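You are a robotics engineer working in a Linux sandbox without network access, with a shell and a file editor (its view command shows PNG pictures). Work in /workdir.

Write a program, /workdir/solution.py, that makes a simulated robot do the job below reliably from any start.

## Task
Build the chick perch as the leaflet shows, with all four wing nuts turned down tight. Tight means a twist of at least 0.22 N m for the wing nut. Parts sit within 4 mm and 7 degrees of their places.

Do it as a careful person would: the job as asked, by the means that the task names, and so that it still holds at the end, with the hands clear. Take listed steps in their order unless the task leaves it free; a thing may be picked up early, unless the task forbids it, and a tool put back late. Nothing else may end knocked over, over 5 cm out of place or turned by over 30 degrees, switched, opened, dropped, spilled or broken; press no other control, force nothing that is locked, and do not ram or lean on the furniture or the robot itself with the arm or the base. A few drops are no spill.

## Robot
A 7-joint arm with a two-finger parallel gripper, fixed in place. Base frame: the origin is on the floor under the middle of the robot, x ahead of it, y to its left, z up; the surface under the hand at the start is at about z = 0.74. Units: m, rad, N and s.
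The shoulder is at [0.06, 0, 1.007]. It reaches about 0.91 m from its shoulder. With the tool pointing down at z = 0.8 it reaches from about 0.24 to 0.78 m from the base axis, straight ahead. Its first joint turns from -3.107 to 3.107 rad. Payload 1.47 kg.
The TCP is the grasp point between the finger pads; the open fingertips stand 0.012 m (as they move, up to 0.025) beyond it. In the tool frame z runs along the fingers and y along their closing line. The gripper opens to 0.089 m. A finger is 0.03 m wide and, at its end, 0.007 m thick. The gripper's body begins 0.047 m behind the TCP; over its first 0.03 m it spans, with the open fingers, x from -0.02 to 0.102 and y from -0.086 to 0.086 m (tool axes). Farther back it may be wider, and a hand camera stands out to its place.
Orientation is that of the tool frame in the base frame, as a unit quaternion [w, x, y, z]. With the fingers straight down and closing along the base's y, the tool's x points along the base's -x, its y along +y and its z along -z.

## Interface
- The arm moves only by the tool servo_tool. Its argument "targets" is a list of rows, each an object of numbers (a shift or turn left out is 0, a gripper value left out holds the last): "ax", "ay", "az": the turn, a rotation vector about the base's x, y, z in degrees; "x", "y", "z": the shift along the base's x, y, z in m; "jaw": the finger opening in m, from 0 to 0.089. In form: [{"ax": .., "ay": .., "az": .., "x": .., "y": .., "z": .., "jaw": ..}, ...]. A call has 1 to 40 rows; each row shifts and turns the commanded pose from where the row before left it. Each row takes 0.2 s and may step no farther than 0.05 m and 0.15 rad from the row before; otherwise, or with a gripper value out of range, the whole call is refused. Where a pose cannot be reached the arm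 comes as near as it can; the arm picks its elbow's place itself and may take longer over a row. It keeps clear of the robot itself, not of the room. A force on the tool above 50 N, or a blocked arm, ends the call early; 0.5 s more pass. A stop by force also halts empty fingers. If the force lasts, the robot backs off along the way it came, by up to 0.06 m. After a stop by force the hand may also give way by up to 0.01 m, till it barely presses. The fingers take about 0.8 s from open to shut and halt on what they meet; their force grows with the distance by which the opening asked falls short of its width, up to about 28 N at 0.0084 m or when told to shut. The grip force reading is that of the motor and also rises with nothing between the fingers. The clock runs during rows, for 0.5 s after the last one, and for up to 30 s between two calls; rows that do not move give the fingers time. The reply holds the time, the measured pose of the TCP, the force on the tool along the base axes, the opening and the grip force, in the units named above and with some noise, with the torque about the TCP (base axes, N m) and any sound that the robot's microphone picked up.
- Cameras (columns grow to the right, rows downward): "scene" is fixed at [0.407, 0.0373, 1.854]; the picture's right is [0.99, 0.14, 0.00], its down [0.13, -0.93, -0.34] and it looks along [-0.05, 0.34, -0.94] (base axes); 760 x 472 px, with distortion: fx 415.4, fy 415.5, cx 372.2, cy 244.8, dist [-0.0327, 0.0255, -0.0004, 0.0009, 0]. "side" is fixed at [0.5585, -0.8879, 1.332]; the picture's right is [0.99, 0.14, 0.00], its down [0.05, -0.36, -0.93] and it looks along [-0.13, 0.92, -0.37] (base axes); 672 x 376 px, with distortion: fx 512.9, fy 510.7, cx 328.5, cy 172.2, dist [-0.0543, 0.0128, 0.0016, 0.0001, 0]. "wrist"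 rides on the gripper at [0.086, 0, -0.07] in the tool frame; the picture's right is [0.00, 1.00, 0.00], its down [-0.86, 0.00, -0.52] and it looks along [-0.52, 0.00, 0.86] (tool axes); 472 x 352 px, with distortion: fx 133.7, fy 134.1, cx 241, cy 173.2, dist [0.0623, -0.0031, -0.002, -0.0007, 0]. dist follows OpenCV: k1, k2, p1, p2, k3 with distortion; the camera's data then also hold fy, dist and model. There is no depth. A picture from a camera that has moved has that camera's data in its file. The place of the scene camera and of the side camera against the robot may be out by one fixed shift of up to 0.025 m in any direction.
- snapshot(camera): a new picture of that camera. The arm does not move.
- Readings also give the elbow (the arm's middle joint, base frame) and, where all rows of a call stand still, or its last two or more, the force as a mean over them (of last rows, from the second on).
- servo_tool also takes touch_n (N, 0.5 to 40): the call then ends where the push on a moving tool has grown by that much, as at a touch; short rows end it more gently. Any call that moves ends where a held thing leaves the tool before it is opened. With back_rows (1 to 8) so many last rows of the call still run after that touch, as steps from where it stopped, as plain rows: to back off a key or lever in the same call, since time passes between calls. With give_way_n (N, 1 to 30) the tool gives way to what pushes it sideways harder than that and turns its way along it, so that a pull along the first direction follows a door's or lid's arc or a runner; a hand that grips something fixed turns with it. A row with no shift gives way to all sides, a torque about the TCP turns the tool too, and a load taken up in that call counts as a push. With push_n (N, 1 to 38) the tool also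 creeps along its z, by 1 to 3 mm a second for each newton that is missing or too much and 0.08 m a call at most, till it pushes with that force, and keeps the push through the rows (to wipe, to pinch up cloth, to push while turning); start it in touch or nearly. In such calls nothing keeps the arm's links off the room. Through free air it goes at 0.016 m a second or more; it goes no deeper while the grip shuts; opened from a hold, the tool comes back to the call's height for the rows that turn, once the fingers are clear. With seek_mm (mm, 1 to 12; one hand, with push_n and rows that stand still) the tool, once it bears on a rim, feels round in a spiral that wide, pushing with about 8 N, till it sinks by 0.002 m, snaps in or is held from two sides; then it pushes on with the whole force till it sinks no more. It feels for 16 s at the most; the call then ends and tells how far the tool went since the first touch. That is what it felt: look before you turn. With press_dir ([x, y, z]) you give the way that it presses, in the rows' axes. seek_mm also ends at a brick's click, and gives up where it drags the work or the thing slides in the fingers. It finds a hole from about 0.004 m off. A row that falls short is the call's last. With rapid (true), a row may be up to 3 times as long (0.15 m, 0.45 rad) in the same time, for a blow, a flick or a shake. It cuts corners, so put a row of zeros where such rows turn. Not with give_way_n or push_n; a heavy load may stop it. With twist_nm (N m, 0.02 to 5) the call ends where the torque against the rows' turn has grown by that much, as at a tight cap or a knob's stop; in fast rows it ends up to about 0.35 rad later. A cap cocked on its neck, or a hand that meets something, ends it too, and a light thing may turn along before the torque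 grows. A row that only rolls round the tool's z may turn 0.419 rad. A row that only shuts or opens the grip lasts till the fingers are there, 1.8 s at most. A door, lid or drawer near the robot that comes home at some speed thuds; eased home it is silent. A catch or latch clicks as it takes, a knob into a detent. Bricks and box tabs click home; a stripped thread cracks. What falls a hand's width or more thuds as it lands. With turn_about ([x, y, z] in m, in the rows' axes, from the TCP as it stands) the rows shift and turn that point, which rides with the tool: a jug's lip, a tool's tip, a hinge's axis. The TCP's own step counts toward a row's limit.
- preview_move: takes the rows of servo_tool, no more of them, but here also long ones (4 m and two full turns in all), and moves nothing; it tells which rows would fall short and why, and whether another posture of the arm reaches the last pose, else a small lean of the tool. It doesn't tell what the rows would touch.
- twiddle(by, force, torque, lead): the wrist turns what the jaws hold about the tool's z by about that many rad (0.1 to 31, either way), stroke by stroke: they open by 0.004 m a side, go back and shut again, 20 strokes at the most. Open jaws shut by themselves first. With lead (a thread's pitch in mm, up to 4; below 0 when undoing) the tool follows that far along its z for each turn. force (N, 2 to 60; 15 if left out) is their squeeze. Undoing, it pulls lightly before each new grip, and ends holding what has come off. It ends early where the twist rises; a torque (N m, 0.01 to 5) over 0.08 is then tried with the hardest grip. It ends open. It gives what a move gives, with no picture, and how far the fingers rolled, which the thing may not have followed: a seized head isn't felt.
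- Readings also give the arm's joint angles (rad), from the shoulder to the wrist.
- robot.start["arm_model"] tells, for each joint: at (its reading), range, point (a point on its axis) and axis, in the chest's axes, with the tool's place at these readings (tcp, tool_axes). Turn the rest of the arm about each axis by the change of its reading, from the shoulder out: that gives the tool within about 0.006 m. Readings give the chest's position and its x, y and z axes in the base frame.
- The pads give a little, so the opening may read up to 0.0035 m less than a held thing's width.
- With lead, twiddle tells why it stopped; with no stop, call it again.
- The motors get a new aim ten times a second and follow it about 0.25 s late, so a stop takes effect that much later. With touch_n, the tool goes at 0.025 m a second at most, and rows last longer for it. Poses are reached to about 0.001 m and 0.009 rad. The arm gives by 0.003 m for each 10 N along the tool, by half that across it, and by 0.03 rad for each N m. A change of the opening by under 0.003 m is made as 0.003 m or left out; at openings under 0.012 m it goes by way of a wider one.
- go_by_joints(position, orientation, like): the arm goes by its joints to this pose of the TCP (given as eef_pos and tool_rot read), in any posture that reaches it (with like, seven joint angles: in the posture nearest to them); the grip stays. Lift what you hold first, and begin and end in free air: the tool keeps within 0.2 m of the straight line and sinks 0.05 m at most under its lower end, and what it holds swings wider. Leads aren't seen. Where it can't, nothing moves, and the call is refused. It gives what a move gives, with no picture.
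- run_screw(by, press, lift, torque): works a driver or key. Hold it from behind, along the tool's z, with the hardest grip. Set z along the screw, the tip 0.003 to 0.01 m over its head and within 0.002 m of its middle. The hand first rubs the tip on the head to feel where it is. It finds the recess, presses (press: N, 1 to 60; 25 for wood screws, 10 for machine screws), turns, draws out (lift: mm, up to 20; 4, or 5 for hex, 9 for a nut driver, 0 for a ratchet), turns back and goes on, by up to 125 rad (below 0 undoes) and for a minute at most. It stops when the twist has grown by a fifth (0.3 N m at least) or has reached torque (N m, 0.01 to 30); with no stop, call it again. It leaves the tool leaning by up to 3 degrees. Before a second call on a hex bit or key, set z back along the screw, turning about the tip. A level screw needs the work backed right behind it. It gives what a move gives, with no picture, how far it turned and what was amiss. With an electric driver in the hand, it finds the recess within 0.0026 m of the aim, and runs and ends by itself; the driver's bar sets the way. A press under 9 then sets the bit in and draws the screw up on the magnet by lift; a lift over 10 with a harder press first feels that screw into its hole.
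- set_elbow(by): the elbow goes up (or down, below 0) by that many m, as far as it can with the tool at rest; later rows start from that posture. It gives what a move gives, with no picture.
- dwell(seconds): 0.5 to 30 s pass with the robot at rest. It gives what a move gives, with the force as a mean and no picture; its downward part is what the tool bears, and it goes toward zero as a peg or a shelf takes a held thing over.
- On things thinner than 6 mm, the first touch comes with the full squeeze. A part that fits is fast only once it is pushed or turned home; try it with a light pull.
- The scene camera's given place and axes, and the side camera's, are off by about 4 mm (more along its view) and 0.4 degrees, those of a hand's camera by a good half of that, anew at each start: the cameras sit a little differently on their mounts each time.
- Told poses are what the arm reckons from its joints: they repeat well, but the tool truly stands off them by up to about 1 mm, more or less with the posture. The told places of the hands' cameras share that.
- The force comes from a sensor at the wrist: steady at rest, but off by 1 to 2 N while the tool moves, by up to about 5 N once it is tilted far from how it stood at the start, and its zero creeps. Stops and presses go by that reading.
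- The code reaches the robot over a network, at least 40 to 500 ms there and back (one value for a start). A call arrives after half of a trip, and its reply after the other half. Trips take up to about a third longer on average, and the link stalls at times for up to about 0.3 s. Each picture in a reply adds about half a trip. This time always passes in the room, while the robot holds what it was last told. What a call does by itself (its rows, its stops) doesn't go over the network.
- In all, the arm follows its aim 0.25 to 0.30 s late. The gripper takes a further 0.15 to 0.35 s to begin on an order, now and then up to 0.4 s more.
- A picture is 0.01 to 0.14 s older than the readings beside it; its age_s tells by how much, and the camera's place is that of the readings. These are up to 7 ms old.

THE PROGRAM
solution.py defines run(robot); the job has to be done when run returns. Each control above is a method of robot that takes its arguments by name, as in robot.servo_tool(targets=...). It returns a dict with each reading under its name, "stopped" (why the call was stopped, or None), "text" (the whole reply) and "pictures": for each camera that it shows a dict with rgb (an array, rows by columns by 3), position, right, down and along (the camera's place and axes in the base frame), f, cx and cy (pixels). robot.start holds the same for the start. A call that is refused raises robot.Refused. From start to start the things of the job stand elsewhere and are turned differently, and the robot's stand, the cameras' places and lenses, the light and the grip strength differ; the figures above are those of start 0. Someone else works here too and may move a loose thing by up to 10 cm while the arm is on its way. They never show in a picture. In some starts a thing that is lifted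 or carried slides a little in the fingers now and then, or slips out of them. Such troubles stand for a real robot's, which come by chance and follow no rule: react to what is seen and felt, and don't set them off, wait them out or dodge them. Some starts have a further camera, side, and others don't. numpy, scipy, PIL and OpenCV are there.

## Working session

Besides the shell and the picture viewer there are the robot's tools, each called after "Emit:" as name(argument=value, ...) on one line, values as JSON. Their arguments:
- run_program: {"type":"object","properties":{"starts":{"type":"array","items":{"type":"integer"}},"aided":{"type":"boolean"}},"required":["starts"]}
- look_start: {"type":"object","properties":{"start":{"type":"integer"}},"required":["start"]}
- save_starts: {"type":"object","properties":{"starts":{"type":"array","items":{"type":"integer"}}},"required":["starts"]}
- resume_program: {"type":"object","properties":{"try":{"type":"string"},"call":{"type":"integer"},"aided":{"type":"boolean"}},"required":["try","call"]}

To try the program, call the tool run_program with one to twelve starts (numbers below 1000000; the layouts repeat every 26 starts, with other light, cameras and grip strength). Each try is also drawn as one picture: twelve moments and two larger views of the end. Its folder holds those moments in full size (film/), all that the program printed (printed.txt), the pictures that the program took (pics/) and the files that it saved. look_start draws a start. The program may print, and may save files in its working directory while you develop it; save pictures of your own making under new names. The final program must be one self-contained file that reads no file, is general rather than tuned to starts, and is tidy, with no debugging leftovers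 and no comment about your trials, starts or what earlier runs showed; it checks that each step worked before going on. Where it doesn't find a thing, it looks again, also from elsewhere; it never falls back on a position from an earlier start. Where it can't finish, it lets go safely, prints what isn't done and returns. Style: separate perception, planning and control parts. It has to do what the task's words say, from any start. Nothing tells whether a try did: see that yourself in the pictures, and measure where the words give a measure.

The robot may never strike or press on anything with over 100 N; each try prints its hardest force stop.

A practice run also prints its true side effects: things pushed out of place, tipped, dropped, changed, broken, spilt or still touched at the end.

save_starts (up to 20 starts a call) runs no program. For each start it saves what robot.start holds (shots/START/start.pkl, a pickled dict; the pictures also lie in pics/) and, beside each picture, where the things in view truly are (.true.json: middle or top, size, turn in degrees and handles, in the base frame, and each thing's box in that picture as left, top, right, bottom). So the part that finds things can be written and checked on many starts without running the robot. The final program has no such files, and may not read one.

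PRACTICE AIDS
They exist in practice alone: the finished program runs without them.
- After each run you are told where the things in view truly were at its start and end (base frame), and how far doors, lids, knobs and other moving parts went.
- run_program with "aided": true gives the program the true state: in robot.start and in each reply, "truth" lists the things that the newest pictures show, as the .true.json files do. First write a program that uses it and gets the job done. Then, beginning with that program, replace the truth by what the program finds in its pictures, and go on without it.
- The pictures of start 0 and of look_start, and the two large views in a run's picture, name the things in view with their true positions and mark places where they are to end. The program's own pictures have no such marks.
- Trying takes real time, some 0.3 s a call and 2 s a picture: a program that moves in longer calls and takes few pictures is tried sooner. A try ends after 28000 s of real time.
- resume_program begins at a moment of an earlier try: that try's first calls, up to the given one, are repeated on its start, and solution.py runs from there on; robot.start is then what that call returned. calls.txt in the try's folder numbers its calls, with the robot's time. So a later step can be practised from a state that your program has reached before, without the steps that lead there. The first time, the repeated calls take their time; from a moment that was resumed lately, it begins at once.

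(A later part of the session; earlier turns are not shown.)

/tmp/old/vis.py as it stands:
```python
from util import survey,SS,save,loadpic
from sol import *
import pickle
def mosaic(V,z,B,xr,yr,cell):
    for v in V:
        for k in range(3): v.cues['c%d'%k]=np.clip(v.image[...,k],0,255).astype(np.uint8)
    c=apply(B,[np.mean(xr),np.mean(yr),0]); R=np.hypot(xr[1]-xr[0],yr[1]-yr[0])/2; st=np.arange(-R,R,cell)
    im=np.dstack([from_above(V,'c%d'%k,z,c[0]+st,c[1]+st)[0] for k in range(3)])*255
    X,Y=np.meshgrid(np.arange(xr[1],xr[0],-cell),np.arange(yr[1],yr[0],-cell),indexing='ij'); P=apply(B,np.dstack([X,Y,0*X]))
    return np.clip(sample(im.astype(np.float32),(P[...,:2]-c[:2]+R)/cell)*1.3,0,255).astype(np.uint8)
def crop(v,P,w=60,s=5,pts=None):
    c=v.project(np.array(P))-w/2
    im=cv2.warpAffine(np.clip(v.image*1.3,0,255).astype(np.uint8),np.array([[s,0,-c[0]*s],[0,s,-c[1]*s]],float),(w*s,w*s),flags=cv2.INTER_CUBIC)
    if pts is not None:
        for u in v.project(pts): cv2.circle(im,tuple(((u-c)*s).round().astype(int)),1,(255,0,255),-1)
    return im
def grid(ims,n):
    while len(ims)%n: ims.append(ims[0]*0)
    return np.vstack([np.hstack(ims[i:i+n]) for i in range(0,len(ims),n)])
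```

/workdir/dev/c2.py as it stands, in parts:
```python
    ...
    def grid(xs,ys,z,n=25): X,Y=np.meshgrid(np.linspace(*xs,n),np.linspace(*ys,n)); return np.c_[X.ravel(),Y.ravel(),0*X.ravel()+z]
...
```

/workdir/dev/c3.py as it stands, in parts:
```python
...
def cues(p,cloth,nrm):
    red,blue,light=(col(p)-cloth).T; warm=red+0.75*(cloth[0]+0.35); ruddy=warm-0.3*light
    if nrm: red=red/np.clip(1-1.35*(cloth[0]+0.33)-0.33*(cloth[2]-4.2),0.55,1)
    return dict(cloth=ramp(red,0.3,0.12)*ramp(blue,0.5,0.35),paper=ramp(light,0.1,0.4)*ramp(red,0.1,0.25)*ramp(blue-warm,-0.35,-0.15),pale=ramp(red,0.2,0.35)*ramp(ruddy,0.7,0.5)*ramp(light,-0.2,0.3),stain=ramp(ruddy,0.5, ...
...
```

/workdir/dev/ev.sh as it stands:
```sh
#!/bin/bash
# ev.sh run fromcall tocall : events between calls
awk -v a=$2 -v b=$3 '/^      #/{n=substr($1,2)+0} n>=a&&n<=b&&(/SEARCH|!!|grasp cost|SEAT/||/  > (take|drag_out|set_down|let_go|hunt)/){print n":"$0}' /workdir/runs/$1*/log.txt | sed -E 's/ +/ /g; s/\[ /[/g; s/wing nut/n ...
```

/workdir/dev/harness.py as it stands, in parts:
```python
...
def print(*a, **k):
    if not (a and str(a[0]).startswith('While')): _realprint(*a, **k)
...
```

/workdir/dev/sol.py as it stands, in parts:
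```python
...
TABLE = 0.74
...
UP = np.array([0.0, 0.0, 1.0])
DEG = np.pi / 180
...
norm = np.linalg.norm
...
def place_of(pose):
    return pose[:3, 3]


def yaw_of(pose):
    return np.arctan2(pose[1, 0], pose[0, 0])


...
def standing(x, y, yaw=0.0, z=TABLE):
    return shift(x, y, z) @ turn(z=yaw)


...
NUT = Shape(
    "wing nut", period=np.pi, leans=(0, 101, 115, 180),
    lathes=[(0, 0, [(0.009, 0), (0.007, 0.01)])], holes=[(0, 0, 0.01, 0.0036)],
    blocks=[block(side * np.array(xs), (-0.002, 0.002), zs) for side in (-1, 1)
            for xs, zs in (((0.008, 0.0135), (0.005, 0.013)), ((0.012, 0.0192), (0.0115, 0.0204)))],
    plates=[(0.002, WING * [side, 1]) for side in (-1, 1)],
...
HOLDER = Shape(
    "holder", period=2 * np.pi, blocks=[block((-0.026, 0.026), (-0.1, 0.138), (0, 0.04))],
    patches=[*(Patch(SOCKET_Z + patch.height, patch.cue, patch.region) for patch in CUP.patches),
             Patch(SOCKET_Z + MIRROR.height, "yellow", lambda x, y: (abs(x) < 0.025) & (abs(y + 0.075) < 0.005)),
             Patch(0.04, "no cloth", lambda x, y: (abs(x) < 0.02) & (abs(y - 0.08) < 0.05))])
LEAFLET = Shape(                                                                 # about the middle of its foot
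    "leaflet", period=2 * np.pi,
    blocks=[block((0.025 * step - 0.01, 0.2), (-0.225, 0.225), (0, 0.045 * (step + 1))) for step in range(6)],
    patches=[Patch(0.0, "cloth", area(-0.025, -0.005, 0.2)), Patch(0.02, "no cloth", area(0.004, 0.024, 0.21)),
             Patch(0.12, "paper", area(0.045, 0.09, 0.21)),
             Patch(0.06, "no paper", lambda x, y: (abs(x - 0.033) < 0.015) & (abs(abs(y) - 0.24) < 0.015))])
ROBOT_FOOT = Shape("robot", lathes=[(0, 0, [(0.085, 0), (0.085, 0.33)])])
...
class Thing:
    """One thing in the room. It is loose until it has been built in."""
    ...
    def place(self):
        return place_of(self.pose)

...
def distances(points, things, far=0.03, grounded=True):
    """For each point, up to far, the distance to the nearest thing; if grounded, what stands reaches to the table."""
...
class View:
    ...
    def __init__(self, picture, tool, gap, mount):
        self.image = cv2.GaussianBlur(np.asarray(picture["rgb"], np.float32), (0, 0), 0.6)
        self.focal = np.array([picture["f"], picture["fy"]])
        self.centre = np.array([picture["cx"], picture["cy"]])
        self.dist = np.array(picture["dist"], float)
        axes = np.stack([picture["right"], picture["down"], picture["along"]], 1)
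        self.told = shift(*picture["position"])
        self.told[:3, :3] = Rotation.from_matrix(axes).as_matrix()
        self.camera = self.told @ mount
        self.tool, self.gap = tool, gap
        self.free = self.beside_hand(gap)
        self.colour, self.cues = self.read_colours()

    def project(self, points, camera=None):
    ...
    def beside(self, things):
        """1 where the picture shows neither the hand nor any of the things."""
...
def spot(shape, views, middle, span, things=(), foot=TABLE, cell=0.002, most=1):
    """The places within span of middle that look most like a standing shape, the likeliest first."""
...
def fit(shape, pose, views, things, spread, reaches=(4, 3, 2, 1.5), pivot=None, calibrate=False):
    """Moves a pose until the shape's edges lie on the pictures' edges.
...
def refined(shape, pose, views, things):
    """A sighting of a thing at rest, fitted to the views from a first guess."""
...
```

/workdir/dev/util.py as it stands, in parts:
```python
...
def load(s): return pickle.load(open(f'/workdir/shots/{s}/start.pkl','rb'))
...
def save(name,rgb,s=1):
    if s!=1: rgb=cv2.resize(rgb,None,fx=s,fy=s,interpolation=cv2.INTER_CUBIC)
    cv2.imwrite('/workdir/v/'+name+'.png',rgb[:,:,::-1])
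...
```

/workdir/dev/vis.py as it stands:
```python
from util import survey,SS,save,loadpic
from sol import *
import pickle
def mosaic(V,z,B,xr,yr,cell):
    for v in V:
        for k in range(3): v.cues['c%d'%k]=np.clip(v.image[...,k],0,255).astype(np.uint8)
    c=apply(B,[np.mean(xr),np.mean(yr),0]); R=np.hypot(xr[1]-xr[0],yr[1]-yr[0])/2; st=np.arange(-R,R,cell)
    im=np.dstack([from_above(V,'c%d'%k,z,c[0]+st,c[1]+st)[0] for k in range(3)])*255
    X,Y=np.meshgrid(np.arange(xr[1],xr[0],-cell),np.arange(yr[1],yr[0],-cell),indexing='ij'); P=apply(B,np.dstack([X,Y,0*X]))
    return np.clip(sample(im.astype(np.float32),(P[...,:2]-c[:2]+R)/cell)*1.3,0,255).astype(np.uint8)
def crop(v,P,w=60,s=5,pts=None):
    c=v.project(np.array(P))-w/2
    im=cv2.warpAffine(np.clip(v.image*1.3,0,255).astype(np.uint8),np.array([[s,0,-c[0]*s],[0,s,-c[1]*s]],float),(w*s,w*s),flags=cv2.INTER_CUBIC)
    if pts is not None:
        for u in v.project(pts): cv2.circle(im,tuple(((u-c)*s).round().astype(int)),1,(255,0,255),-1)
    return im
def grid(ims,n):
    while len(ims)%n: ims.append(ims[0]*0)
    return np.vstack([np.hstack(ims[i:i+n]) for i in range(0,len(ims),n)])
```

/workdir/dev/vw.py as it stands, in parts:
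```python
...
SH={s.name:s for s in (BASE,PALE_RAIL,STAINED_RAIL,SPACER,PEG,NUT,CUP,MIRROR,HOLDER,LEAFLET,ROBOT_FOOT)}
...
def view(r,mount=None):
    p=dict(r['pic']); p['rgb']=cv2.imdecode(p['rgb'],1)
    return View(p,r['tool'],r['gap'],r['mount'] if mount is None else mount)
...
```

Emit:
run_program(starts=[488,494,499,516,492,493,495,496], aided=true)

```text
start 488: the program ran to its end; ended at 1402 s after 585 calls; force stops 0; side effects: none; picture: runs/064_start488/film.png
truly, at the start (base frame, m): pale rail middle [0.446, 0.307, 0.749], turned 0.0 degrees; stained rail middle [0.492, 0.398, 0.749], turned 12.0 degrees; stained rail middle [0.464, 0.551, 0.749], turned 0.0 degrees; round spacer middle [0.388, -0.199, 0.762], turned -27.0 degrees; round spacer middle [0.485, -0.29, 0.762], turned -45.0 degrees; round spacer middle [0.601, -0.412, 0.762], turned 136.0 degrees; round spacer middle [0.291, -0.06, 0.762], turned 51.0 degrees; round spacer middle [0.456, -0.153, 0.762], turned -76.0 degrees; round spacer middle [0.723, -0.114, 0.762], turned 80.0 degrees; wooden peg middle [0.292, 0.023, 0.767], turned -56.0 degrees; wooden peg middle [0.284, -0.149, 0.767], turned 43.0 degrees; treat cup middle [0.565, -0.25, 0.784], turned -90.0 degrees; small mirror middle [0.565, -0.325, 0.806], turned 0.0 degrees; wing nut middle [0.69, -0.322, 0.75], turned 111.0 degrees; wing nut middle [0.347, -0.38, 0.75], turned 24.0 degrees; wing nut middle [0.615, -0.109, 0.75], turned -169.0 degrees
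truly, at the end (base frame, m): pale rail middle [0.382, 0.101, 0.779], turned 90.0 degrees; stained rail middle [0.468, 0.101, 0.832], turned 90.0 degrees; stained rail middle [0.553, 0.101, 0.877], turned 90.0 degrees; round spacer middle [0.552, 0.225, 0.8], turned 31.0 degrees; round spacer middle [0.552, 0.226, 0.845], turned 45.0 degrees; round spacer middle [0.552, -0.024, 0.845], turned 167.0 degrees; round spacer middle [0.552, -0.024, 0.8], turned 69.0 degrees; round spacer middle [0.468, 0.226, 0.8], turned -31.0 degrees; round spacer middle [0.467, -0.024, 0.8], turned 65.0 degrees; wooden peg middle [0.382, 0.226, 0.779], turned -26.0 degrees; wooden peg middle [0.382, -0.024, 0.779], turned 75.0 degrees; treat cup middle [0.468, 0.1, 0.846], turned 0.0 degrees; small mirror middle [0.553, 0.101, 0.913], turned -90.0 degrees; wing nut middle [0.466, -0.024, 0.852], turned -61.0 degrees; wing nut middle [0.467, 0.226, 0.852], turned -53.0 degrees; wing nut middle [0.552, 0.226, 0.897], turned -37.0 degrees
#201 spacer is no longer where it was
The chick perch is built.
cpu 78 s, views 141, calls 585

start 494: the program ran to its end; ended at 1439 s after 615 calls; force stops 0; side effects: none; picture: runs/064_start494/film.png
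truly, at the start (base frame, m): pale rail middle [0.161, 0.561, 0.749], turned 41.0 degrees; stained rail middle [0.104, 0.603, 0.749], turned 42.0 degrees; stained rail middle [0.052, 0.699, 0.749], turned 42.0 degrees; round spacer middle [0.64, 0.353, 0.762], turned -178.0 degrees; round spacer middle [0.514, -0.016, 0.762], turned -54.0 degrees; round spacer middle [0.703, 0.064, 0.762], turned -164.0 degrees; round spacer middle [0.253, 0.224, 0.762], turned 76.0 degrees; round spacer middle [0.586, 0.162, 0.762], turned 90.0 degrees; round spacer middle [0.475, 0.137, 0.762], turned 125.0 degrees; wooden peg middle [0.519, 0.324, 0.765], turned 5.0 degrees; wooden peg middle [0.608, 0.061, 0.767], turned -56.0 degrees; treat cup middle [0.647, 0.223, 0.784], turned -45.0 degrees; small mirror middle [0.7, 0.17, 0.806], turned 45.0 degrees; wing nut middle [0.415, 0.187, 0.75], turned -114.0 degrees; wing nut middle [0.661, 0.126, 0.75], turned -28.0 degrees; wing nut middle [0.39, 0.123, 0.75], turned -88.0 degrees
truly, at the end (base frame, m): pale rail middle [0.269, 0.34, 0.779], turned 135.0 degrees; stained rail middle [0.329, 0.4, 0.832], turned 135.0 degrees; stained rail middle [0.389, 0.46, 0.877], turned -45.0 degrees; round spacer middle [0.478, 0.371, 0.8], turned -162.0 degrees; round spacer middle [0.302, 0.549, 0.8], turned 11.0 degrees; round spacer middle [0.478, 0.372, 0.845], turned -120.0 degrees; round spacer middle [0.241, 0.489, 0.8], turned 106.0 degrees; round spacer middle [0.301, 0.549, 0.845], turned 119.0 degrees; round spacer middle [0.418, 0.312, 0.8], turned 124.0 degrees; wooden peg middle [0.357, 0.251, 0.779], turned 29.0 degrees; wooden peg middle [0.181, 0.428, 0.779], turned 17.0 degrees; treat cup middle [0.329, 0.4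, 0.846], turned 45.0 degrees; small mirror middle [0.389, 0.46, 0.913], turned -45.0 degrees; wing nut middle [0.241, 0.488, 0.852], turned -170.0 degrees; wing nut middle [0.301, 0.548, 0.897], turned -168.0 degrees; wing nut middle [0.417, 0.311, 0.852], turned -12.0 degrees
The chick perch is built.
cpu 90 s, views 143, calls 615

start 499: the program ran to its end; ended at 1315 s after 593 calls; force stops 0; side effects: none; picture: runs/064_start499/film.png
truly, at the start (base frame, m): pale rail middle [0.435, 0.384, 0.749], turned -6.0 degrees; stained rail middle [0.46, 0.453, 0.749], turned 0.0 degrees; stained rail middle [0.46, 0.553, 0.749], turned 10.0 degrees; round spacer middle [0.415, -0.07, 0.762], turned 95.0 degrees; round spacer middle [0.409, -0.233, 0.762], turned -117.0 degrees; round spacer middle [0.655, -0.29, 0.762], turned -17.0 degrees; round spacer middle [0.665, -0.001, 0.762], turned 154.0 degrees; round spacer middle [0.294, -0.251, 0.762], turned 98.0 degrees; round spacer middle [0.429, -0.305, 0.762], turned -125.0 degrees; wooden peg middle [0.672, -0.159, 0.767], turned 111.0 degrees; wooden peg middle [0.519, -0.108, 0.767], turned -167.0 degrees; treat cup middle [0.565, -0.2, 0.784], turned -90.0 degrees; small mirror middle [0.565, -0.275, 0.806], turned 0.0 degrees; wing nut middle [0.587, -0.352, 0.75], turned -15.0 degrees; wing nut middle [0.277, 0.101, 0.75], turned 23.0 degrees; wing nut middle [0.328, -0.062, 0.75], turned -10.0 degrees
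truly, at the end (base frame, m): pale rail middle [0.38, 0.15, 0.779], turned 90.0 degrees; stained rail middle [0.551, 0.15, 0.877], turned 90.0 degrees; stained rail middle [0.466, 0.15, 0.832], turned 90.0 degrees; round spacer middle [0.465, 0.276, 0.8], turned 139.0 degrees; round spacer middle [0.465, 0.026, 0.8], turned -57.0 degrees; round spacer middle [0.551, 0.026, 0.845], turned 13.0 degrees; round spacer middle [0.551, 0.026, 0.8], turned 157.0 degrees; round spacer middle [0.55, 0.275, 0.8], turned 158.0 degrees; round spacer middle [0.55, 0.276, 0.845], turned -47.0 degrees; wooden peg middle [0.381, 0.026, 0.779], turned 133.0 degrees; wooden peg middle [0.38, 0.275, 0.779], turned -125.0 degrees; treat cup middle [0.466, 0.151, 0.846], turned 0.0 degrees; small mirror middle [0.551, 0.15, 0.913], turned -90.0 degrees; wing nut middle [0.55, 0.025, 0.897], turned 127.0 degrees; wing nut middle [0.465, 0.025, 0.852], turned 129.0 degrees; wing nut middle [0.465, 0.275, 0.852], turned 160.0 degrees
#95 pale rail is no longer where it was
The chick perch is built.
cpu 74 s, views 137, calls 593

start 516: the program ran to its end; ended at 17672 s after 7798 calls; force stops 0; side effects: none; picture: runs/064_start516/film.png
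truly, at the start (base frame, m): pale rail middle [0.074, 0.601, 0.749], turned 47.0 degrees; stained rail middle [0.022, 0.679, 0.749], turned 47.0 degrees; stained rail middle [-0.046, 0.763, 0.749], turned -130.0 degrees; round spacer middle [0.146, 0.348, 0.762], turned 85.0 degrees; round spacer middle [0.495, 0.227, 0.762], turned -167.0 degrees; round spacer middle [0.629, 0.426, 0.762], turned -166.0 degrees; round spacer middle [0.431, 0.191, 0.762], turned 50.0 degrees; round spacer middle [0.202, 0.296, 0.762], turned 54.0 degrees; round spacer middle [0.473, 0.326, 0.762], turned 76.0 degrees; wooden peg middle [0.423, 0.072, 0.767], turned -111.0 degrees; wooden peg middle [0.488, 0.47, 0.767], turned 70.0 degrees; treat cup middle [0.576, 0.293, 0.784], turned -45.0 degrees; small mirror middle [0.629, 0.24, 0.806], turned 45.0 degrees; wing nut middle [0.548, 0.154, 0.75], turned 97.0 degrees; wing nut middle [0.316, 0.187, 0.75], turned 165.0 degrees; wing nut middle [0.704, 0.241, 0.75], turned 76.0 degrees
truly, at the end (base frame, m): pale rail middle [0.197, 0.41, 0.779], turned 135.0 degrees; stained rail middle [0.258, 0.47, 0.832], turned 135.0 degrees; stained rail middle [0.318, 0.53, 0.877], turned 135.0 degrees; round spacer middle [0.406, 0.441, 0.8], turned 60.0 degrees; round spacer middle [0.23, 0.619, 0.8], turned -117.0 degrees; round spacer middle [0.406, 0.441, 0.845], turned -151.0 degrees; round spacer middle [0.346, 0.382, 0.8], turned 94.0 degrees; round spacer middle [0.17, 0.559, 0.8], turned 69.0 degrees; round spacer middle [0.23, 0.619, 0.845], turned 106.0 degrees; wooden peg middle [0.11, 0.499, 0.779], turned -34.0 degrees; wooden peg middle [0.286, 0.321, 0.779], turned 85.0 degrees; treat cup middle [0.576, 0.293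, 0.784], turned -45.0 degrees; small mirror middle [0.629, 0.24, 0.806], turned 44.0 degrees; wing nut middle [0.17, 0.558, 0.852], turned -157.0 degrees; wing nut middle [0.346, 0.381, 0.852], turned -2.0 degrees; wing nut middle [0.406, 0.441, 0.897], turned -7.0 degrees
#396 hand met something on its way to wing nut
#854 wing nut is not where it seemed to be
#1086 fingers did not close well on wing nut
#1787 wing nut is not where it seemed to be
#2233 wing nut is no longer where it was
#2919 wing nut is not where it seemed to be
#3379 wing nut is no longer where it was
#3893 wing nut is no longer where it was
#4340 wing nut is no longer where it was
#5026 wing nut is not where it seemed to be
#5717 fingers did not close well on wing nut
#6397 wing nut is not where it seemed to be
#7093 wing nut is not where it seemed to be
#7333 wing nut is no longer where it was
#7793 wing nut is no longer where it was
Stopped. Not done: turn the rear left wing nut down tight; put the cup in the front rail; put the mirror in the rear rail.
cpu 4515 s, views 3478, calls 7798

start 492: the program ran to its end; ended at 1499 s after 668 calls; force stops 0; side effects: none; picture: runs/064_start492/film.png
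truly, at the start (base frame, m): pale rail middle [0.472, 0.335, 0.749], turned 4.0 degrees; stained rail middle [0.441, 0.403, 0.749], turned 1.0 degrees; stained rail middle [0.497, 0.508, 0.749], turned -17.0 degrees; round spacer middle [0.34, -0.376, 0.762], turned -23.0 degrees; round spacer middle [0.464, -0.378, 0.762], turned -20.0 degrees; round spacer middle [0.402, -0.171, 0.762], turned 67.0 degrees; round spacer middle [0.279, -0.236, 0.762], turned 81.0 degrees; round spacer middle [0.694, -0.26, 0.762], turned -7.0 degrees; round spacer middle [0.468, -0.161, 0.762], turned -77.0 degrees; wooden peg middle [0.691, -0.101, 0.767], turned 154.0 degrees; wooden peg middle [0.522, -0.137, 0.767], turned 40.0 degrees; treat cup middle [0.565, -0.25, 0.784], turned -90.0 degrees; small mirror middle [0.565, -0.325, 0.806], turned 0.0 degrees; wing nut middle [0.646, -0.334, 0.75], turned 29.0 degrees; wing nut middle [0.693, -0.387, 0.75], turned -170.0 degrees; wing nut middle [0.303, -0.03, 0.75], turned 142.0 degrees
truly, at the end (base frame, m): pale rail middle [0.38, 0.101, 0.779], turned 91.0 degrees; stained rail middle [0.465, 0.101, 0.832], turned 91.0 degrees; stained rail middle [0.549, 0.102, 0.877], turned 91.0 degrees; round spacer middle [0.551, -0.023, 0.845], turned 38.0 degrees; round spacer middle [0.551, -0.023, 0.8], turned 22.0 degrees; round spacer middle [0.466, -0.025, 0.8], turned 67.0 degrees; round spacer middle [0.549, 0.227, 0.8], turned 162.0 degrees; round spacer middle [0.549, 0.227, 0.845], turned 41.0 degrees; round spacer middle [0.463, 0.227, 0.8], turned -42.0 degrees; wooden peg middle [0.381, -0.025, 0.779], turned 167.0 degrees; wooden peg middle [0.379, 0.224, 0.779], turned 74.0 degrees; treat cup middle [0.465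, 0.101, 0.846], turned 1.0 degrees; small mirror middle [0.549, 0.102, 0.913], turned -90.0 degrees; wing nut middle [0.55, -0.024, 0.897], turned 121.0 degrees; wing nut middle [0.548, 0.226, 0.897], turned 146.0 degrees; wing nut middle [0.465, -0.024, 0.852], turned -57.0 degrees
#506 wing nut has shifted in fingers
#527 wing nut slipped out of fingers
The chick perch is built.
cpu 82 s, views 141, calls 668

start 493: the program ran to its end; ended at 1334 s after 636 calls; force stops 0; side effects: none; picture: runs/064_start493/film.png
truly, at the start (base frame, m): pale rail middle [0.179, 0.541, 0.749], turned 46.0 degrees; stained rail middle [0.107, 0.604, 0.749], turned 42.0 degrees; stained rail middle [0.027, 0.685, 0.749], turned 25.0 degrees; round spacer middle [0.411, 0.166, 0.762], turned 162.0 degrees; round spacer middle [0.454, 0.106, 0.762], turned -112.0 degrees; round spacer middle [0.77, 0.286, 0.762], turned 49.0 degrees; round spacer middle [0.195, 0.297, 0.762], turned 1.0 degrees; round spacer middle [0.499, 0.015, 0.762], turned 178.0 degrees; round spacer middle [0.695, 0.321, 0.762], turned -76.0 degrees; wooden peg middle [0.577, 0.424, 0.767], turned -97.0 degrees; wooden peg middle [0.485, 0.263, 0.767], turned -115.0 degrees; treat cup middle [0.647, 0.223, 0.784], turned -45.0 degrees; small mirror middle [0.7, 0.17, 0.806], turned 45.0 degrees; wing nut middle [0.571, 0.237, 0.75], turned -26.0 degrees; wing nut middle [0.626, 0.072, 0.75], turned -62.0 degrees; wing nut middle [0.538, 0.198, 0.75], turned 89.0 degrees
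truly, at the end (base frame, m): pale rail middle [0.269, 0.341, 0.779], turned 135.0 degrees; stained rail middle [0.329, 0.401, 0.832], turned 135.0 degrees; stained rail middle [0.389, 0.461, 0.877], turned 135.0 degrees; round spacer middle [0.241, 0.489, 0.8], turned -151.0 degrees; round spacer middle [0.477, 0.373, 0.8], turned -95.0 degrees; round spacer middle [0.3, 0.549, 0.845], turned 95.0 degrees; round spacer middle [0.478, 0.373, 0.845], turned -15.0 degrees; round spacer middle [0.3, 0.548, 0.8], turned -125.0 degrees; round spacer middle [0.417, 0.312, 0.8], turned -91.0 degrees; wooden peg middle [0.181, 0.429, 0.779], turned -61.0 degrees; wooden peg middle [0.357, 0.251, 0.779], turned -102.0 degrees; treat cup middle [0.329, 0.4, 0.846], turned 45.0 degrees; small mirror middle [0.389, 0.461, 0.913], turned -45.0 degrees; wing nut middle [0.3, 0.549, 0.897], turned -171.0 degrees; wing nut middle [0.24, 0.489, 0.852], turned -166.0 degrees; wing nut middle [0.417, 0.312, 0.852], turned 178.0 degrees
The chick perch is built.
cpu 72 s, views 135, calls 636

start 495: the program ran to its end; ended at 1483 s after 630 calls; force stops 0; side effects: none; picture: runs/064_start495/film.png
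truly, at the start (base frame, m): pale rail middle [0.523, 0.379, 0.749], turned -5.0 degrees; stained rail middle [0.466, 0.452, 0.749], turned -2.0 degrees; stained rail middle [0.466, 0.592, 0.749], turned -168.0 degrees; round spacer middle [0.37, -0.092, 0.762], turned 99.0 degrees; round spacer middle [0.69, -0.259, 0.762], turned -168.0 degrees; round spacer middle [0.335, -0.308, 0.762], turned 122.0 degrees; round spacer middle [0.457, -0.224, 0.762], turned -41.0 degrees; round spacer middle [0.666, -0.335, 0.762], turned -70.0 degrees; round spacer middle [0.67, -0.179, 0.762], turned -126.0 degrees; wooden peg middle [0.533, -0.123, 0.77], turned -156.0 degrees; wooden peg middle [0.374, -0.219, 0.767], turned 104.0 degrees; treat cup middle [0.565, -0.2, 0.784], turned -90.0 degrees; small mirror middle [0.565, -0.275, 0.806], turned 0.0 degrees; wing nut middle [0.465, -0.099, 0.75], turned 95.0 degrees; wing nut middle [0.631, -0.265, 0.75], turned 91.0 degrees; wing nut middle [0.29, 0.043, 0.75], turned -53.0 degrees
truly, at the end (base frame, m): pale rail middle [0.379, 0.152, 0.779], turned 90.0 degrees; stained rail middle [0.465, 0.152, 0.832], turned 90.0 degrees; stained rail middle [0.549, 0.151, 0.877], turned 90.0 degrees; round spacer middle [0.55, 0.277, 0.8], turned 138.0 degrees; round spacer middle [0.549, 0.026, 0.845], turned -153.0 degrees; round spacer middle [0.465, 0.277, 0.8], turned -164.0 degrees; round spacer middle [0.55, 0.276, 0.845], turned -23.0 degrees; round spacer middle [0.549, 0.026, 0.8], turned -49.0 degrees; round spacer middle [0.465, 0.027, 0.8], turned -80.0 degrees; wooden peg middle [0.38, 0.026, 0.779], turned -142.0 degrees; wooden peg middle [0.38, 0.276, 0.779], turned 180.0 degrees; treat cup middle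 [0.465, 0.152, 0.846], turned 0.0 degrees; small mirror middle [0.549, 0.151, 0.913], turned -90.0 degrees; wing nut middle [0.465, 0.276, 0.852], turned -22.0 degrees; wing nut middle [0.549, 0.026, 0.897], turned -55.0 degrees; wing nut middle [0.464, 0.026, 0.852], turned 136.0 degrees
The chick perch is built.
cpu 80 s, views 140, calls 630

start 496: the program ran to its end; ended at 1625 s after 740 calls; force stops 0; side effects: none; picture: runs/064_start496/film.png
truly, at the start (base frame, m): pale rail middle [0.154, 0.6, 0.749], turned 46.0 degrees; stained rail middle [0.092, 0.653, 0.749], turned 37.0 degrees; stained rail middle [0.005, 0.741, 0.749], turned -133.0 degrees; round spacer middle [0.504, 0.098, 0.762], turned -56.0 degrees; round spacer middle [0.697, 0.083, 0.762], turned 48.0 degrees; round spacer middle [0.36, 0.191, 0.762], turned 48.0 degrees; round spacer middle [0.434, 0.114, 0.762], turned -122.0 degrees; round spacer middle [0.277, 0.201, 0.762], turned -34.0 degrees; round spacer middle [0.515, -0.003, 0.762], turned 143.0 degrees; wooden peg middle [0.707, 0.139, 0.767], turned -46.0 degrees; wooden peg middle [0.585, 0.348, 0.767], turned -29.0 degrees; treat cup middle [0.612, 0.258, 0.784], turned -45.0 degrees; small mirror middle [0.665, 0.205, 0.806], turned 45.0 degrees; wing nut middle [0.596, 0.056, 0.75], turned -107.0 degrees; wing nut middle [0.563, 0.191, 0.75], turned -32.0 degrees; wing nut middle [0.515, 0.267, 0.75], turned 78.0 degrees
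truly, at the end (base frame, m): pale rail middle [0.234, 0.374, 0.779], turned 135.0 degrees; stained rail middle [0.292, 0.434, 0.832], turned 135.0 degrees; stained rail middle [0.352, 0.495, 0.877], turned 135.0 degrees; round spacer middle [0.441, 0.406, 0.845], turned -27.0 degrees; round spacer middle [0.265, 0.583, 0.845], turned 122.0 degrees; round spacer middle [0.205, 0.522, 0.8], turned 91.0 degrees; round spacer middle [0.265, 0.582, 0.8], turned -56.0 degrees; round spacer middle [0.382, 0.345, 0.8], turned 0.0 degrees; round spacer middle [0.441, 0.406, 0.8], turned -176.0 degrees; wooden peg middle [0.322, 0.285, 0.779], turned -146.0 degrees; wooden peg middle [0.145, 0.462, 0.779], turned 0.0 degrees; treat cup middle [0.293, 0.434, 0.846], turned 45.0 degrees; small mirror middle [0.353, 0.495, 0.913], turned -45.0 degrees; wing nut middle [0.442, 0.406, 0.897], turned -8.0 degrees; wing nut middle [0.265, 0.582, 0.897], turned -170.0 degrees; wing nut middle [0.205, 0.522, 0.852], turned -164.0 degrees
#118 pale rail has not gone home
#162 peg slipped out of fingers
#342 spacer is no longer where it was
The chick perch is built.
cpu 218 s, views 177, calls 740
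```

```bash
cd /workdir/runs/064_start516; grep -m1 "spot wing nut" log.txt; ../../dev/ev.sh 064_start516 370 1100 | awk '!/SEARCH/ || $4>=0.28 || NR<14' | cut -c1-100 | head -70
```

```text
    spot wing nut [0.29, 0.23, 0.18, 0.02]
370: SEAT nut 0.68 at [169.7 558. 858.6] lean 0 off [-0.3 -0.8 -0.5] 1 err[-0.3 0. 2.6] yaw0.1 tilt0
384: SEAT nut 0.70 at [169.7 558.6 853.6] lean 0 off [-0.3 -0.3 0.3] 1 err[-0.3 -0.4 1.6] yaw-2.2 ti
387: grasp cost 0.6 open 26 lean 0
387: > take nut t=851
396:!! SETBACK the hand met something on its way to the nut
402: > hunt nut t=882
412: SEARCH nut 0.21 at [339.6 324.2 789.4] lean 180 notruth
424: SEARCH nut 0.22 at [191.8 410.3 802.6] lean 132 notruth
435: SEARCH nut 0.15 at [340.1 337. 789.3] lean 180 notruth
445: SEARCH nut 0.21 at [190.6 406. 800.1] lean 141 notruth
456: SEARCH nut 0.33 at [512.3 415.4 792.8] lean 42 notruth
467: SEARCH nut 0.19 at [710.8 182. 750.3] lean 0 err[6.8 -59. 0.3] yaw54.1 tilt0
477: SEARCH nut 0.24 at [537.3 417.2 774.8] lean 114 notruth
551: SEARCH nut 0.32 at [182.4 422.4 800. ] lean 126 notruth
586: SEARCH nut 0.37 at [111.5 556.3 789.2] lean 179 notruth
635: > hunt nut t=1400
693: SEARCH nut 0.33 at [512.8 415.9 792.8] lean 41 notruth
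736: SEARCH nut 0.36 at [111.5 556.4 789.2] lean 179 notruth
788: SEARCH nut 0.32 at [182. 428. 803.3] lean 128 notruth
853:!! SETBACK the nut is not where it seemed to be
858: > hunt nut t=1886
907: SEARCH nut 0.28 at [334.5 371.8 873.7] lean 180 err[-11.5 -9.2 21.7] yaw-36.9 tilt0
917: SEARCH nut 0.34 at [506.3 420.8 789.5] lean 77 notruth
959: SEARCH nut 0.35 at [111.2 556.5 789.2] lean 179 notruth
1009: SEARCH nut 0.33 at [186.4 425.9 803.6] lean 129 notruth
1077: grasp cost 4.2 open 54 lean 45
1077: > take nut t=2380
1086:!! SETBACK the fingers did not close well on the nut
1090: > hunt nut t=2406
```

View /workdir/runs/064_start516/film.png

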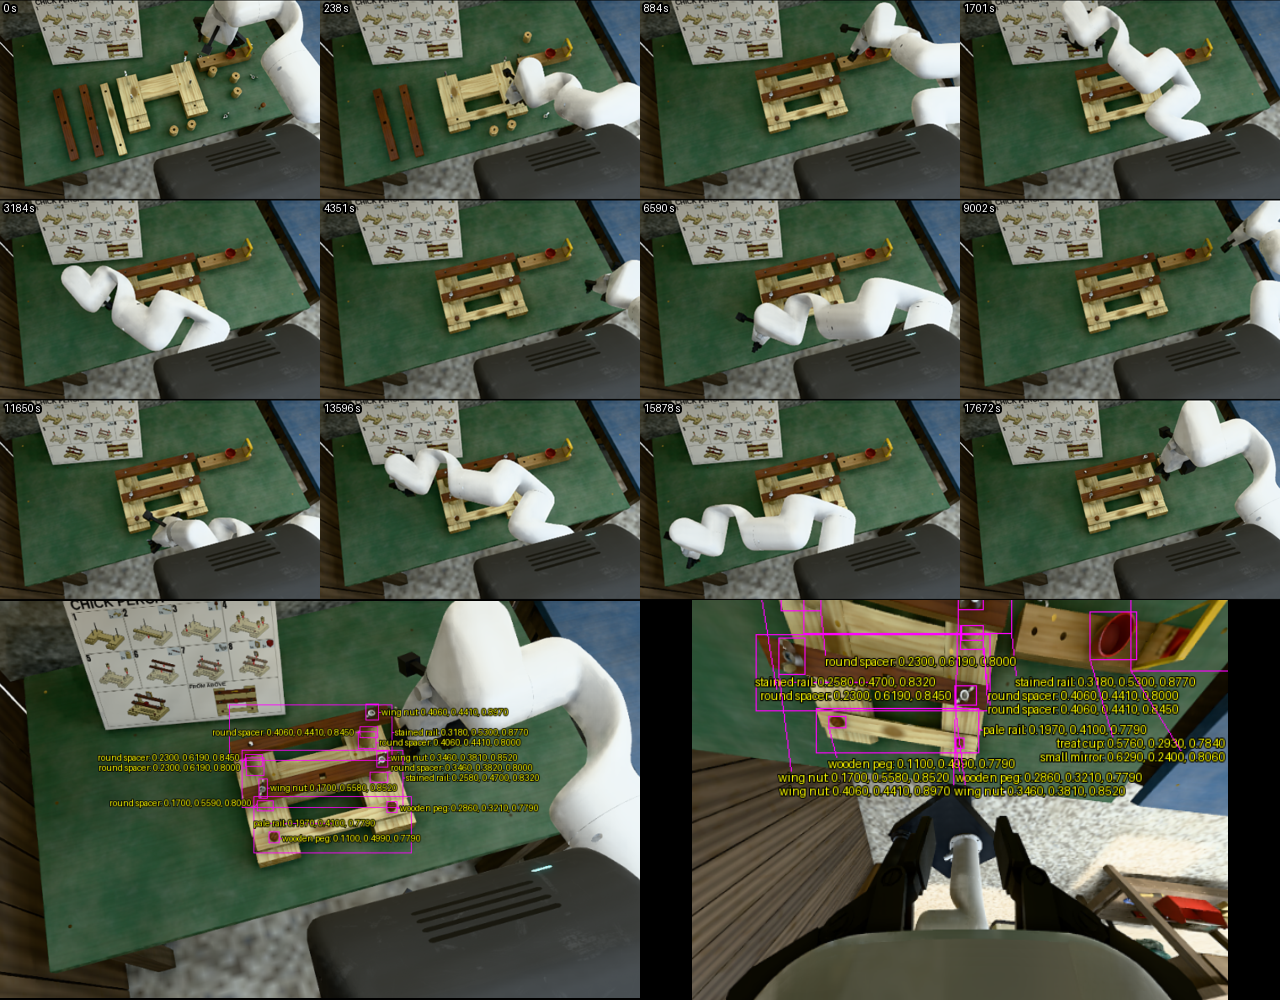

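```bash
cd /workdir/dev; awk '/^      #/{n=substr($1,2)+0} n>=384&&n<=397' ../runs/064_start516/log.txt | cut -c1-150; cat > e2.py <<'E'
from vw import *
f=open('/workdir/runs/064_start516/views.pkl','rb'); R=[pickle.load(f) for _ in range(150)]
pickle.dump(R,open('r516.pkl','wb'))
print([p[:3,3].round(3).tolist() for a,p,l in R[45]['things'] if a=='wing nut'])
P=np.array([0.527,0.41,0.75]); ims=[]
near=lambda rng,k: sorted(sorted(rng,key=lambda i:norm((np.array(R[i]['pic']['position'])-P)*[1,1,.3]))[:k])
for i in near(range(40),5)+near(range(40,150),10):
    v=view(R[i]); c=v.project(P[None])[0].round().astype(int); x0,y0=max(c[0]-40,0),max(c[1]-40,0)
    im=cv2.resize(np.clip(v.image[y0:y0+80,x0:x0+80]*1.2,0,255).astype(np.uint8),(240,240),interpolation=cv2.INTER_CUBIC)
    cv2.putText(im,f"{i} #{R[i]['call']}",(4,16),0,.5,(255,255,255)); ims.append(im)
save('a',grid(ims,5))
E
OMP_NUM_THREADS=1 python3 e2.py
```

```text
      #384 servo 6 [ 0.  0. 30.  0.]  {'touch_n': 5} -> [170.8 558.5 903.9] F [-0.3, -0.2, 0.2] T [0.03, -0.06, 0.0] g 0.048 q [83 22 -5  3 73]  
  > confirm wing nut    t=840
    view 100 #385
    SEAT wing nut score 0.70 at [169.7 558.6 853.6] lean 0 off [-0.3 -0.3  0.3] 1 err[-0.3 -0.4  1.6] yaw-2.2 tilt0
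  > screw_nut    t=840
  > fetch wing nut   t=840
  > locate wing nut t=840
      #386 servo 1 [0. 0. 0. 0.] [0.089]  -> [170.8 558.6 903.7] F [-0.34, -0.27, 0.04] T [0.03, -0.05, -0.01] g 0.0884 q [83 22 -5  3 73]  
      #387 servo 39 [ 559.3 -386.3  -93.7  105.5]   -> [730.5 173.  809.3] F [0.11, -0.18, -0.25] T [0.03, 0.0, 0.0] g 0.0884 q [   8   58    6    5 -
    view 101 #388
    fit wing nut 1 score 0.91 moved [-0.2 -0.3  0. ] [ 0.  -0.  -2.1] err[ 0.6 -0.7  0.9] yaw-0.2 tilt0
    spot wing nut [0.4]
    grasp cost 0.6 open 26 lean 0
  > take wing nut   t=851
      #389 servo 1 [0. 0. 0. 0.] [0.026]  -> [730.6 172.9 809.6] F [-0.03, -0.22, 0.12] T [0.04, -0.01, 0.0] g 0.026 q [   8   58    6    5 -101]  
      #390 servo 13 [-23.5  75.5 -15.5 -34.6]   -> [706.5 248.  794.5] F [0.75, 0.24, 1.93] T [0.02, 0.02, -0.01] g 0.026 q [ 24  58  -6   6 -58]  
    view 102 #391
    fit wing nut 2 score 0.89 moved [-0.3  0.3  0.2] [-0.   0.   0.3] err[ 0.2 -0.9  1. ] yaw0.1 tilt0
    fit wing nut 1 score 0.88 moved [-0.2  0.2  0.2] [-0. -0.  0.] err[-0.  -1.   1.2] yaw0.1 tilt0
      #392 servo 2 [-0.4 -0.2  0.   0.3]   -> [706.4 248.  794.3] F [0.3, -0.1, 0.2] T [0.04, 0.03, -0.02] g 0.026 q [ 24  58  -6   6 -58]  
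      #393 servo 9 [  0.   -0.  -25.1   0. ]  {'touch_n': 4} -> [706.4 247.9 776.2] F [0.0, -0.2, 0.0] T [0.04, -0.02, 0.0] g 0.026 q [ 24  59  -6   6
      #394 servo 3 [ 0.  -0.  -6.6  0. ]  {'touch_n': 4} -> [706.6 248.  772. ] F [0.3, 0.6, 0.4] T [0.0, 0.01, -0.06] g 0.026 q [ 24  59  -6   6 -57]
      #395 servo 1 [0. 0. 0. 0.] [0.026]  -> [706.8 248.  772.2] F [0.14, 0.29, 0.05] T [0.02, -0.03, -0.03] g 0.026 q [ 24  59  -6   5 -57]  
      #396 servo 6 [-0.   0.  25.3  0. ]  {'touch_n': 8} -> [706.3 247.7 798. ] F [0.1, 0.0, -0.1] T [0.02, 0.01, -0.01] g 0.026 q [ 24  57  -6   5 -5
!! SETBACK the hand met something on its way to the wing nut
  > recover  t=865
      #397 servo 10 [ 0.  0. 40.  0.]  {'touch_n': 6} -> [706.  248.  837.2] F [-0.1, -0.4, 0.1] T [0.07, -0.02, 0.0] g 0.026 q [ 24  55  -6   5 -57] 
[[0.704, 0.241, 0.741], [0.316, 0.187, 0.74], [0.548, 0.154, 0.741], [0.526, 0.421, 0.74]]
```

View /workdir/v/a.png

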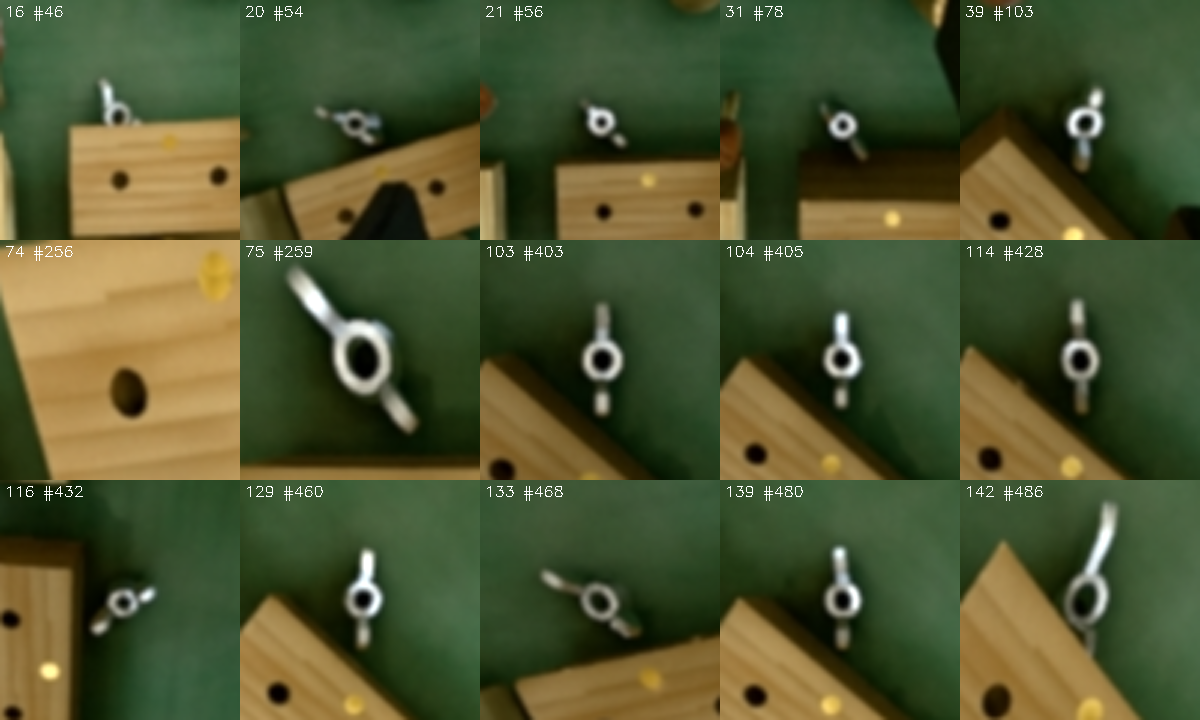

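```bash
cd /workdir/dev; awk '/^      #/{n=substr($1,2)+0} n>=398&&n<=413' ../runs/064_start516/log.txt | grep -v "^      #" | cut -c1-150; cat > e2.py <<'E'
from vw import *
R=pickle.load(open('r516.pkl','rb')); P=np.array([0.527,0.41,0.74])
r=R[103]; th=[Thing(SH[n],p,l) for n,p,l in r['things']]
for t in th:
    if norm((t.place-P)[:2])<t.shape.radius+0.06: print(t.shape.name,t.place.round(3),round(yaw_of(t.pose)/DEG),t.loose,distances(P[None]+0.016*UP,[t],0.2))
oth=[t for t in th if not(t.shape is NUT and norm(t.place-P)<0.03)]
cov=[t for t in oth if t.shape not in(LEAFLET,ROBOT_FOOT)]
def show(V,tag):
    for pose,s in spot(NUT,V,P,0.02,cov,TABLE,0.0015,most=2): print(tag,place_of(pose).round(3),round(yaw_of(pose)/DEG),round(s,3),round(refined(NUT,pose,V,oth).score,2))
m=r['mount']
show([view(R[103])],'103'); show([view(x) for x in R[104:109]],'hunt'); show([view(x,m) for x in R[:37]],'survey')
v=view(r); c=v.project(P[None]+0.01*UP)[0].round().astype(int); sl=np.s_[c[1]-40:c[1]+40,c[0]-40:c[0]+40]
ims=[np.clip(v.image,0,255).astype(np.uint8)[sl]]+[np.dstack([x[sl]]*3).astype(np.uint8) for x in (v.cues['shine'],v.cues['cloth'],255*v.beside(cov))]
save('a',grid([cv2.resize(i,(280,280),interpolation=cv2.INTER_NEAREST) for i in ims],4))
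E
OMP_NUM_THREADS=1 python3 e2.py
```

```text
  > screw_nut    t=875
  > fetch wing nut   t=875
  > locate wing nut t=875
    view 103 #403
    fit wing nut 1 score 0.35 moved [ 0.8  0.2 -0. ] [0.  0.  3.2] notruth
    spot wing nut [0.03]
  > hunt wing nut  t=882
    view 104 #405
    view 105 #407
    view 106 #409
    view 107 #411
    view 108 #413
    spot wing nut [0.03]
    SEARCH wing nut score 0.21 at [339.6 324.2 789.4] lean 180 notruth
holder [0.575 0.295 0.74 ] 34 False [-0.00163618]
wing nut [0.526 0.421 0.74 ] 123 True [0.00431241]
103 [0.528 0.41  0.74 ] 89 0.161 0.99
103 [0.524 0.424 0.74 ] 122 0.093 0.31
hunt [0.528 0.41  0.74 ] 89 0.224 0.81
hunt [0.524 0.422 0.74 ] 134 0.108 0.26
survey [0.53  0.407 0.74 ] 89 0.092 0.77
survey [0.526 0.422 0.74 ] 122 0.076 0.26
```

View /workdir/v/a.png

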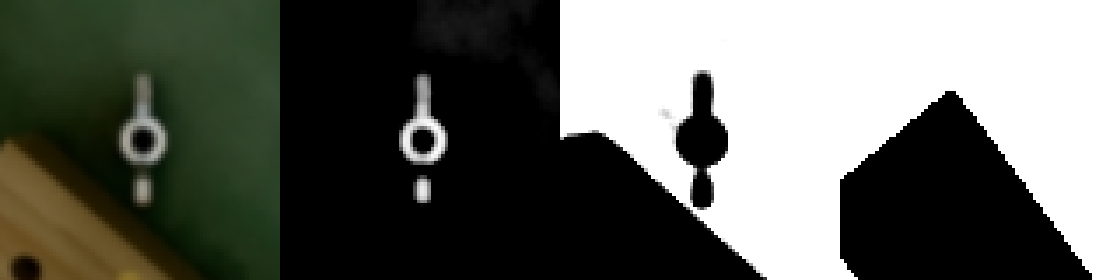

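```bash
cd /workdir/dev; grep -m1 -B4 "fit holder" ../runs/064_start516/log.txt | cut -c1-130; grep -H "fit holder" ../runs/0[4-6]*/log.txt | awk '{print $5, $1}' FS='score | moved' >/dev/null; grep -H "fit holder" ../runs/0[4-6]*/log.txt | sed -E 's/.*runs\/([^/]*)\/.*score ([0-9.]*).*/\2 \1/' | sort -n | awk '{a[NR]=$0} END{for(i=1;i<=8;i++)printf "%s; ",a[i]; print "median",a[int(NR/2)],NR}'; cat > e2.py <<'E'
from vw import *
R=pickle.load(open('r516.pkl','rb')); r=R[40]; V=[view(x,r['mount']) for x in R[:37]]
th=[Thing(SH[n],p,l) for n,p,l in r['things'] if n in('robot','base','leaflet')]
print([(n,p[:3,3].round(3).tolist(),round(yaw_of(p)/DEG,1)) for n,p,l in r['things'] if n in('cup','mirror','holder')])
for pose,s in spot(HOLDER,V,np.array([0.356,0.564,0.74]),0.7,th,cell=0.003,most=3): print('spot',place_of(pose).round(3),round(yaw_of(pose)/DEG,1),round(s,2))
for yaw in range(29,60,4):
    p,s=fit(HOLDER,standing(0.576,0.293,yaw*DEG),V,th,(0.001,0.001,0,0,0,0.03)); print(yaw,round(yaw_of(p)/DEG,1),round(s,2),end=' | ')
E
OMP_NUM_THREADS=1 python3 e2.py
```

```text
    view 33 #82
    fit base 28 score 0.67 moved [ 0.3 -1.3  0.7] [ 0.   0.  -0.1] 
    fit cup 34 score 0.51 moved [ 4.   2.7 -0.2] [-0.  0.  0.] err[-0.2  1.4  0.3] yaw0.0 tilt0
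    fit mirror 34 score 0.17 moved [2.6 0.5 0.4] [ 0.  -0.   4.6] err[-11.5 -10.6   0.9] yaw-6.7 tilt0
    fit holder 34 score 0.12 moved [ 0.  1. -0.] [-0.   0.   1.5] 
0.12 064_start516; 0.44 046_start267; 0.47 050_start415; 0.47 061_start473; 0.51 046_start263; 0.51 048_start405; 0.52 062_start478; 0.53 043_start241; median 0.61 044_start261 111
[('cup', [0.576, 0.294, 0.763], np.float64(34.1)), ('mirror', [0.617, 0.229, 0.763], np.float64(34.1)), ('holder', [0.575, 0.295, 0.74], np.float64(34.1))]
spot [0.575 0.291 0.74 ] 36.7 0.45
spot [0.008 0.648 0.74 ] 67.3 0.0
spot [0.014 0.66  0.74 ] 67.3 0.0
29 29.6 0.11 | 33 33.6 0.11 | 37 37.9 0.11 | 41 44.8 0.53 | 45 44.8 0.52 | 49 44.8 0.52 | 53 51.4 0.11 | 57 57.9 0.1 | 
```

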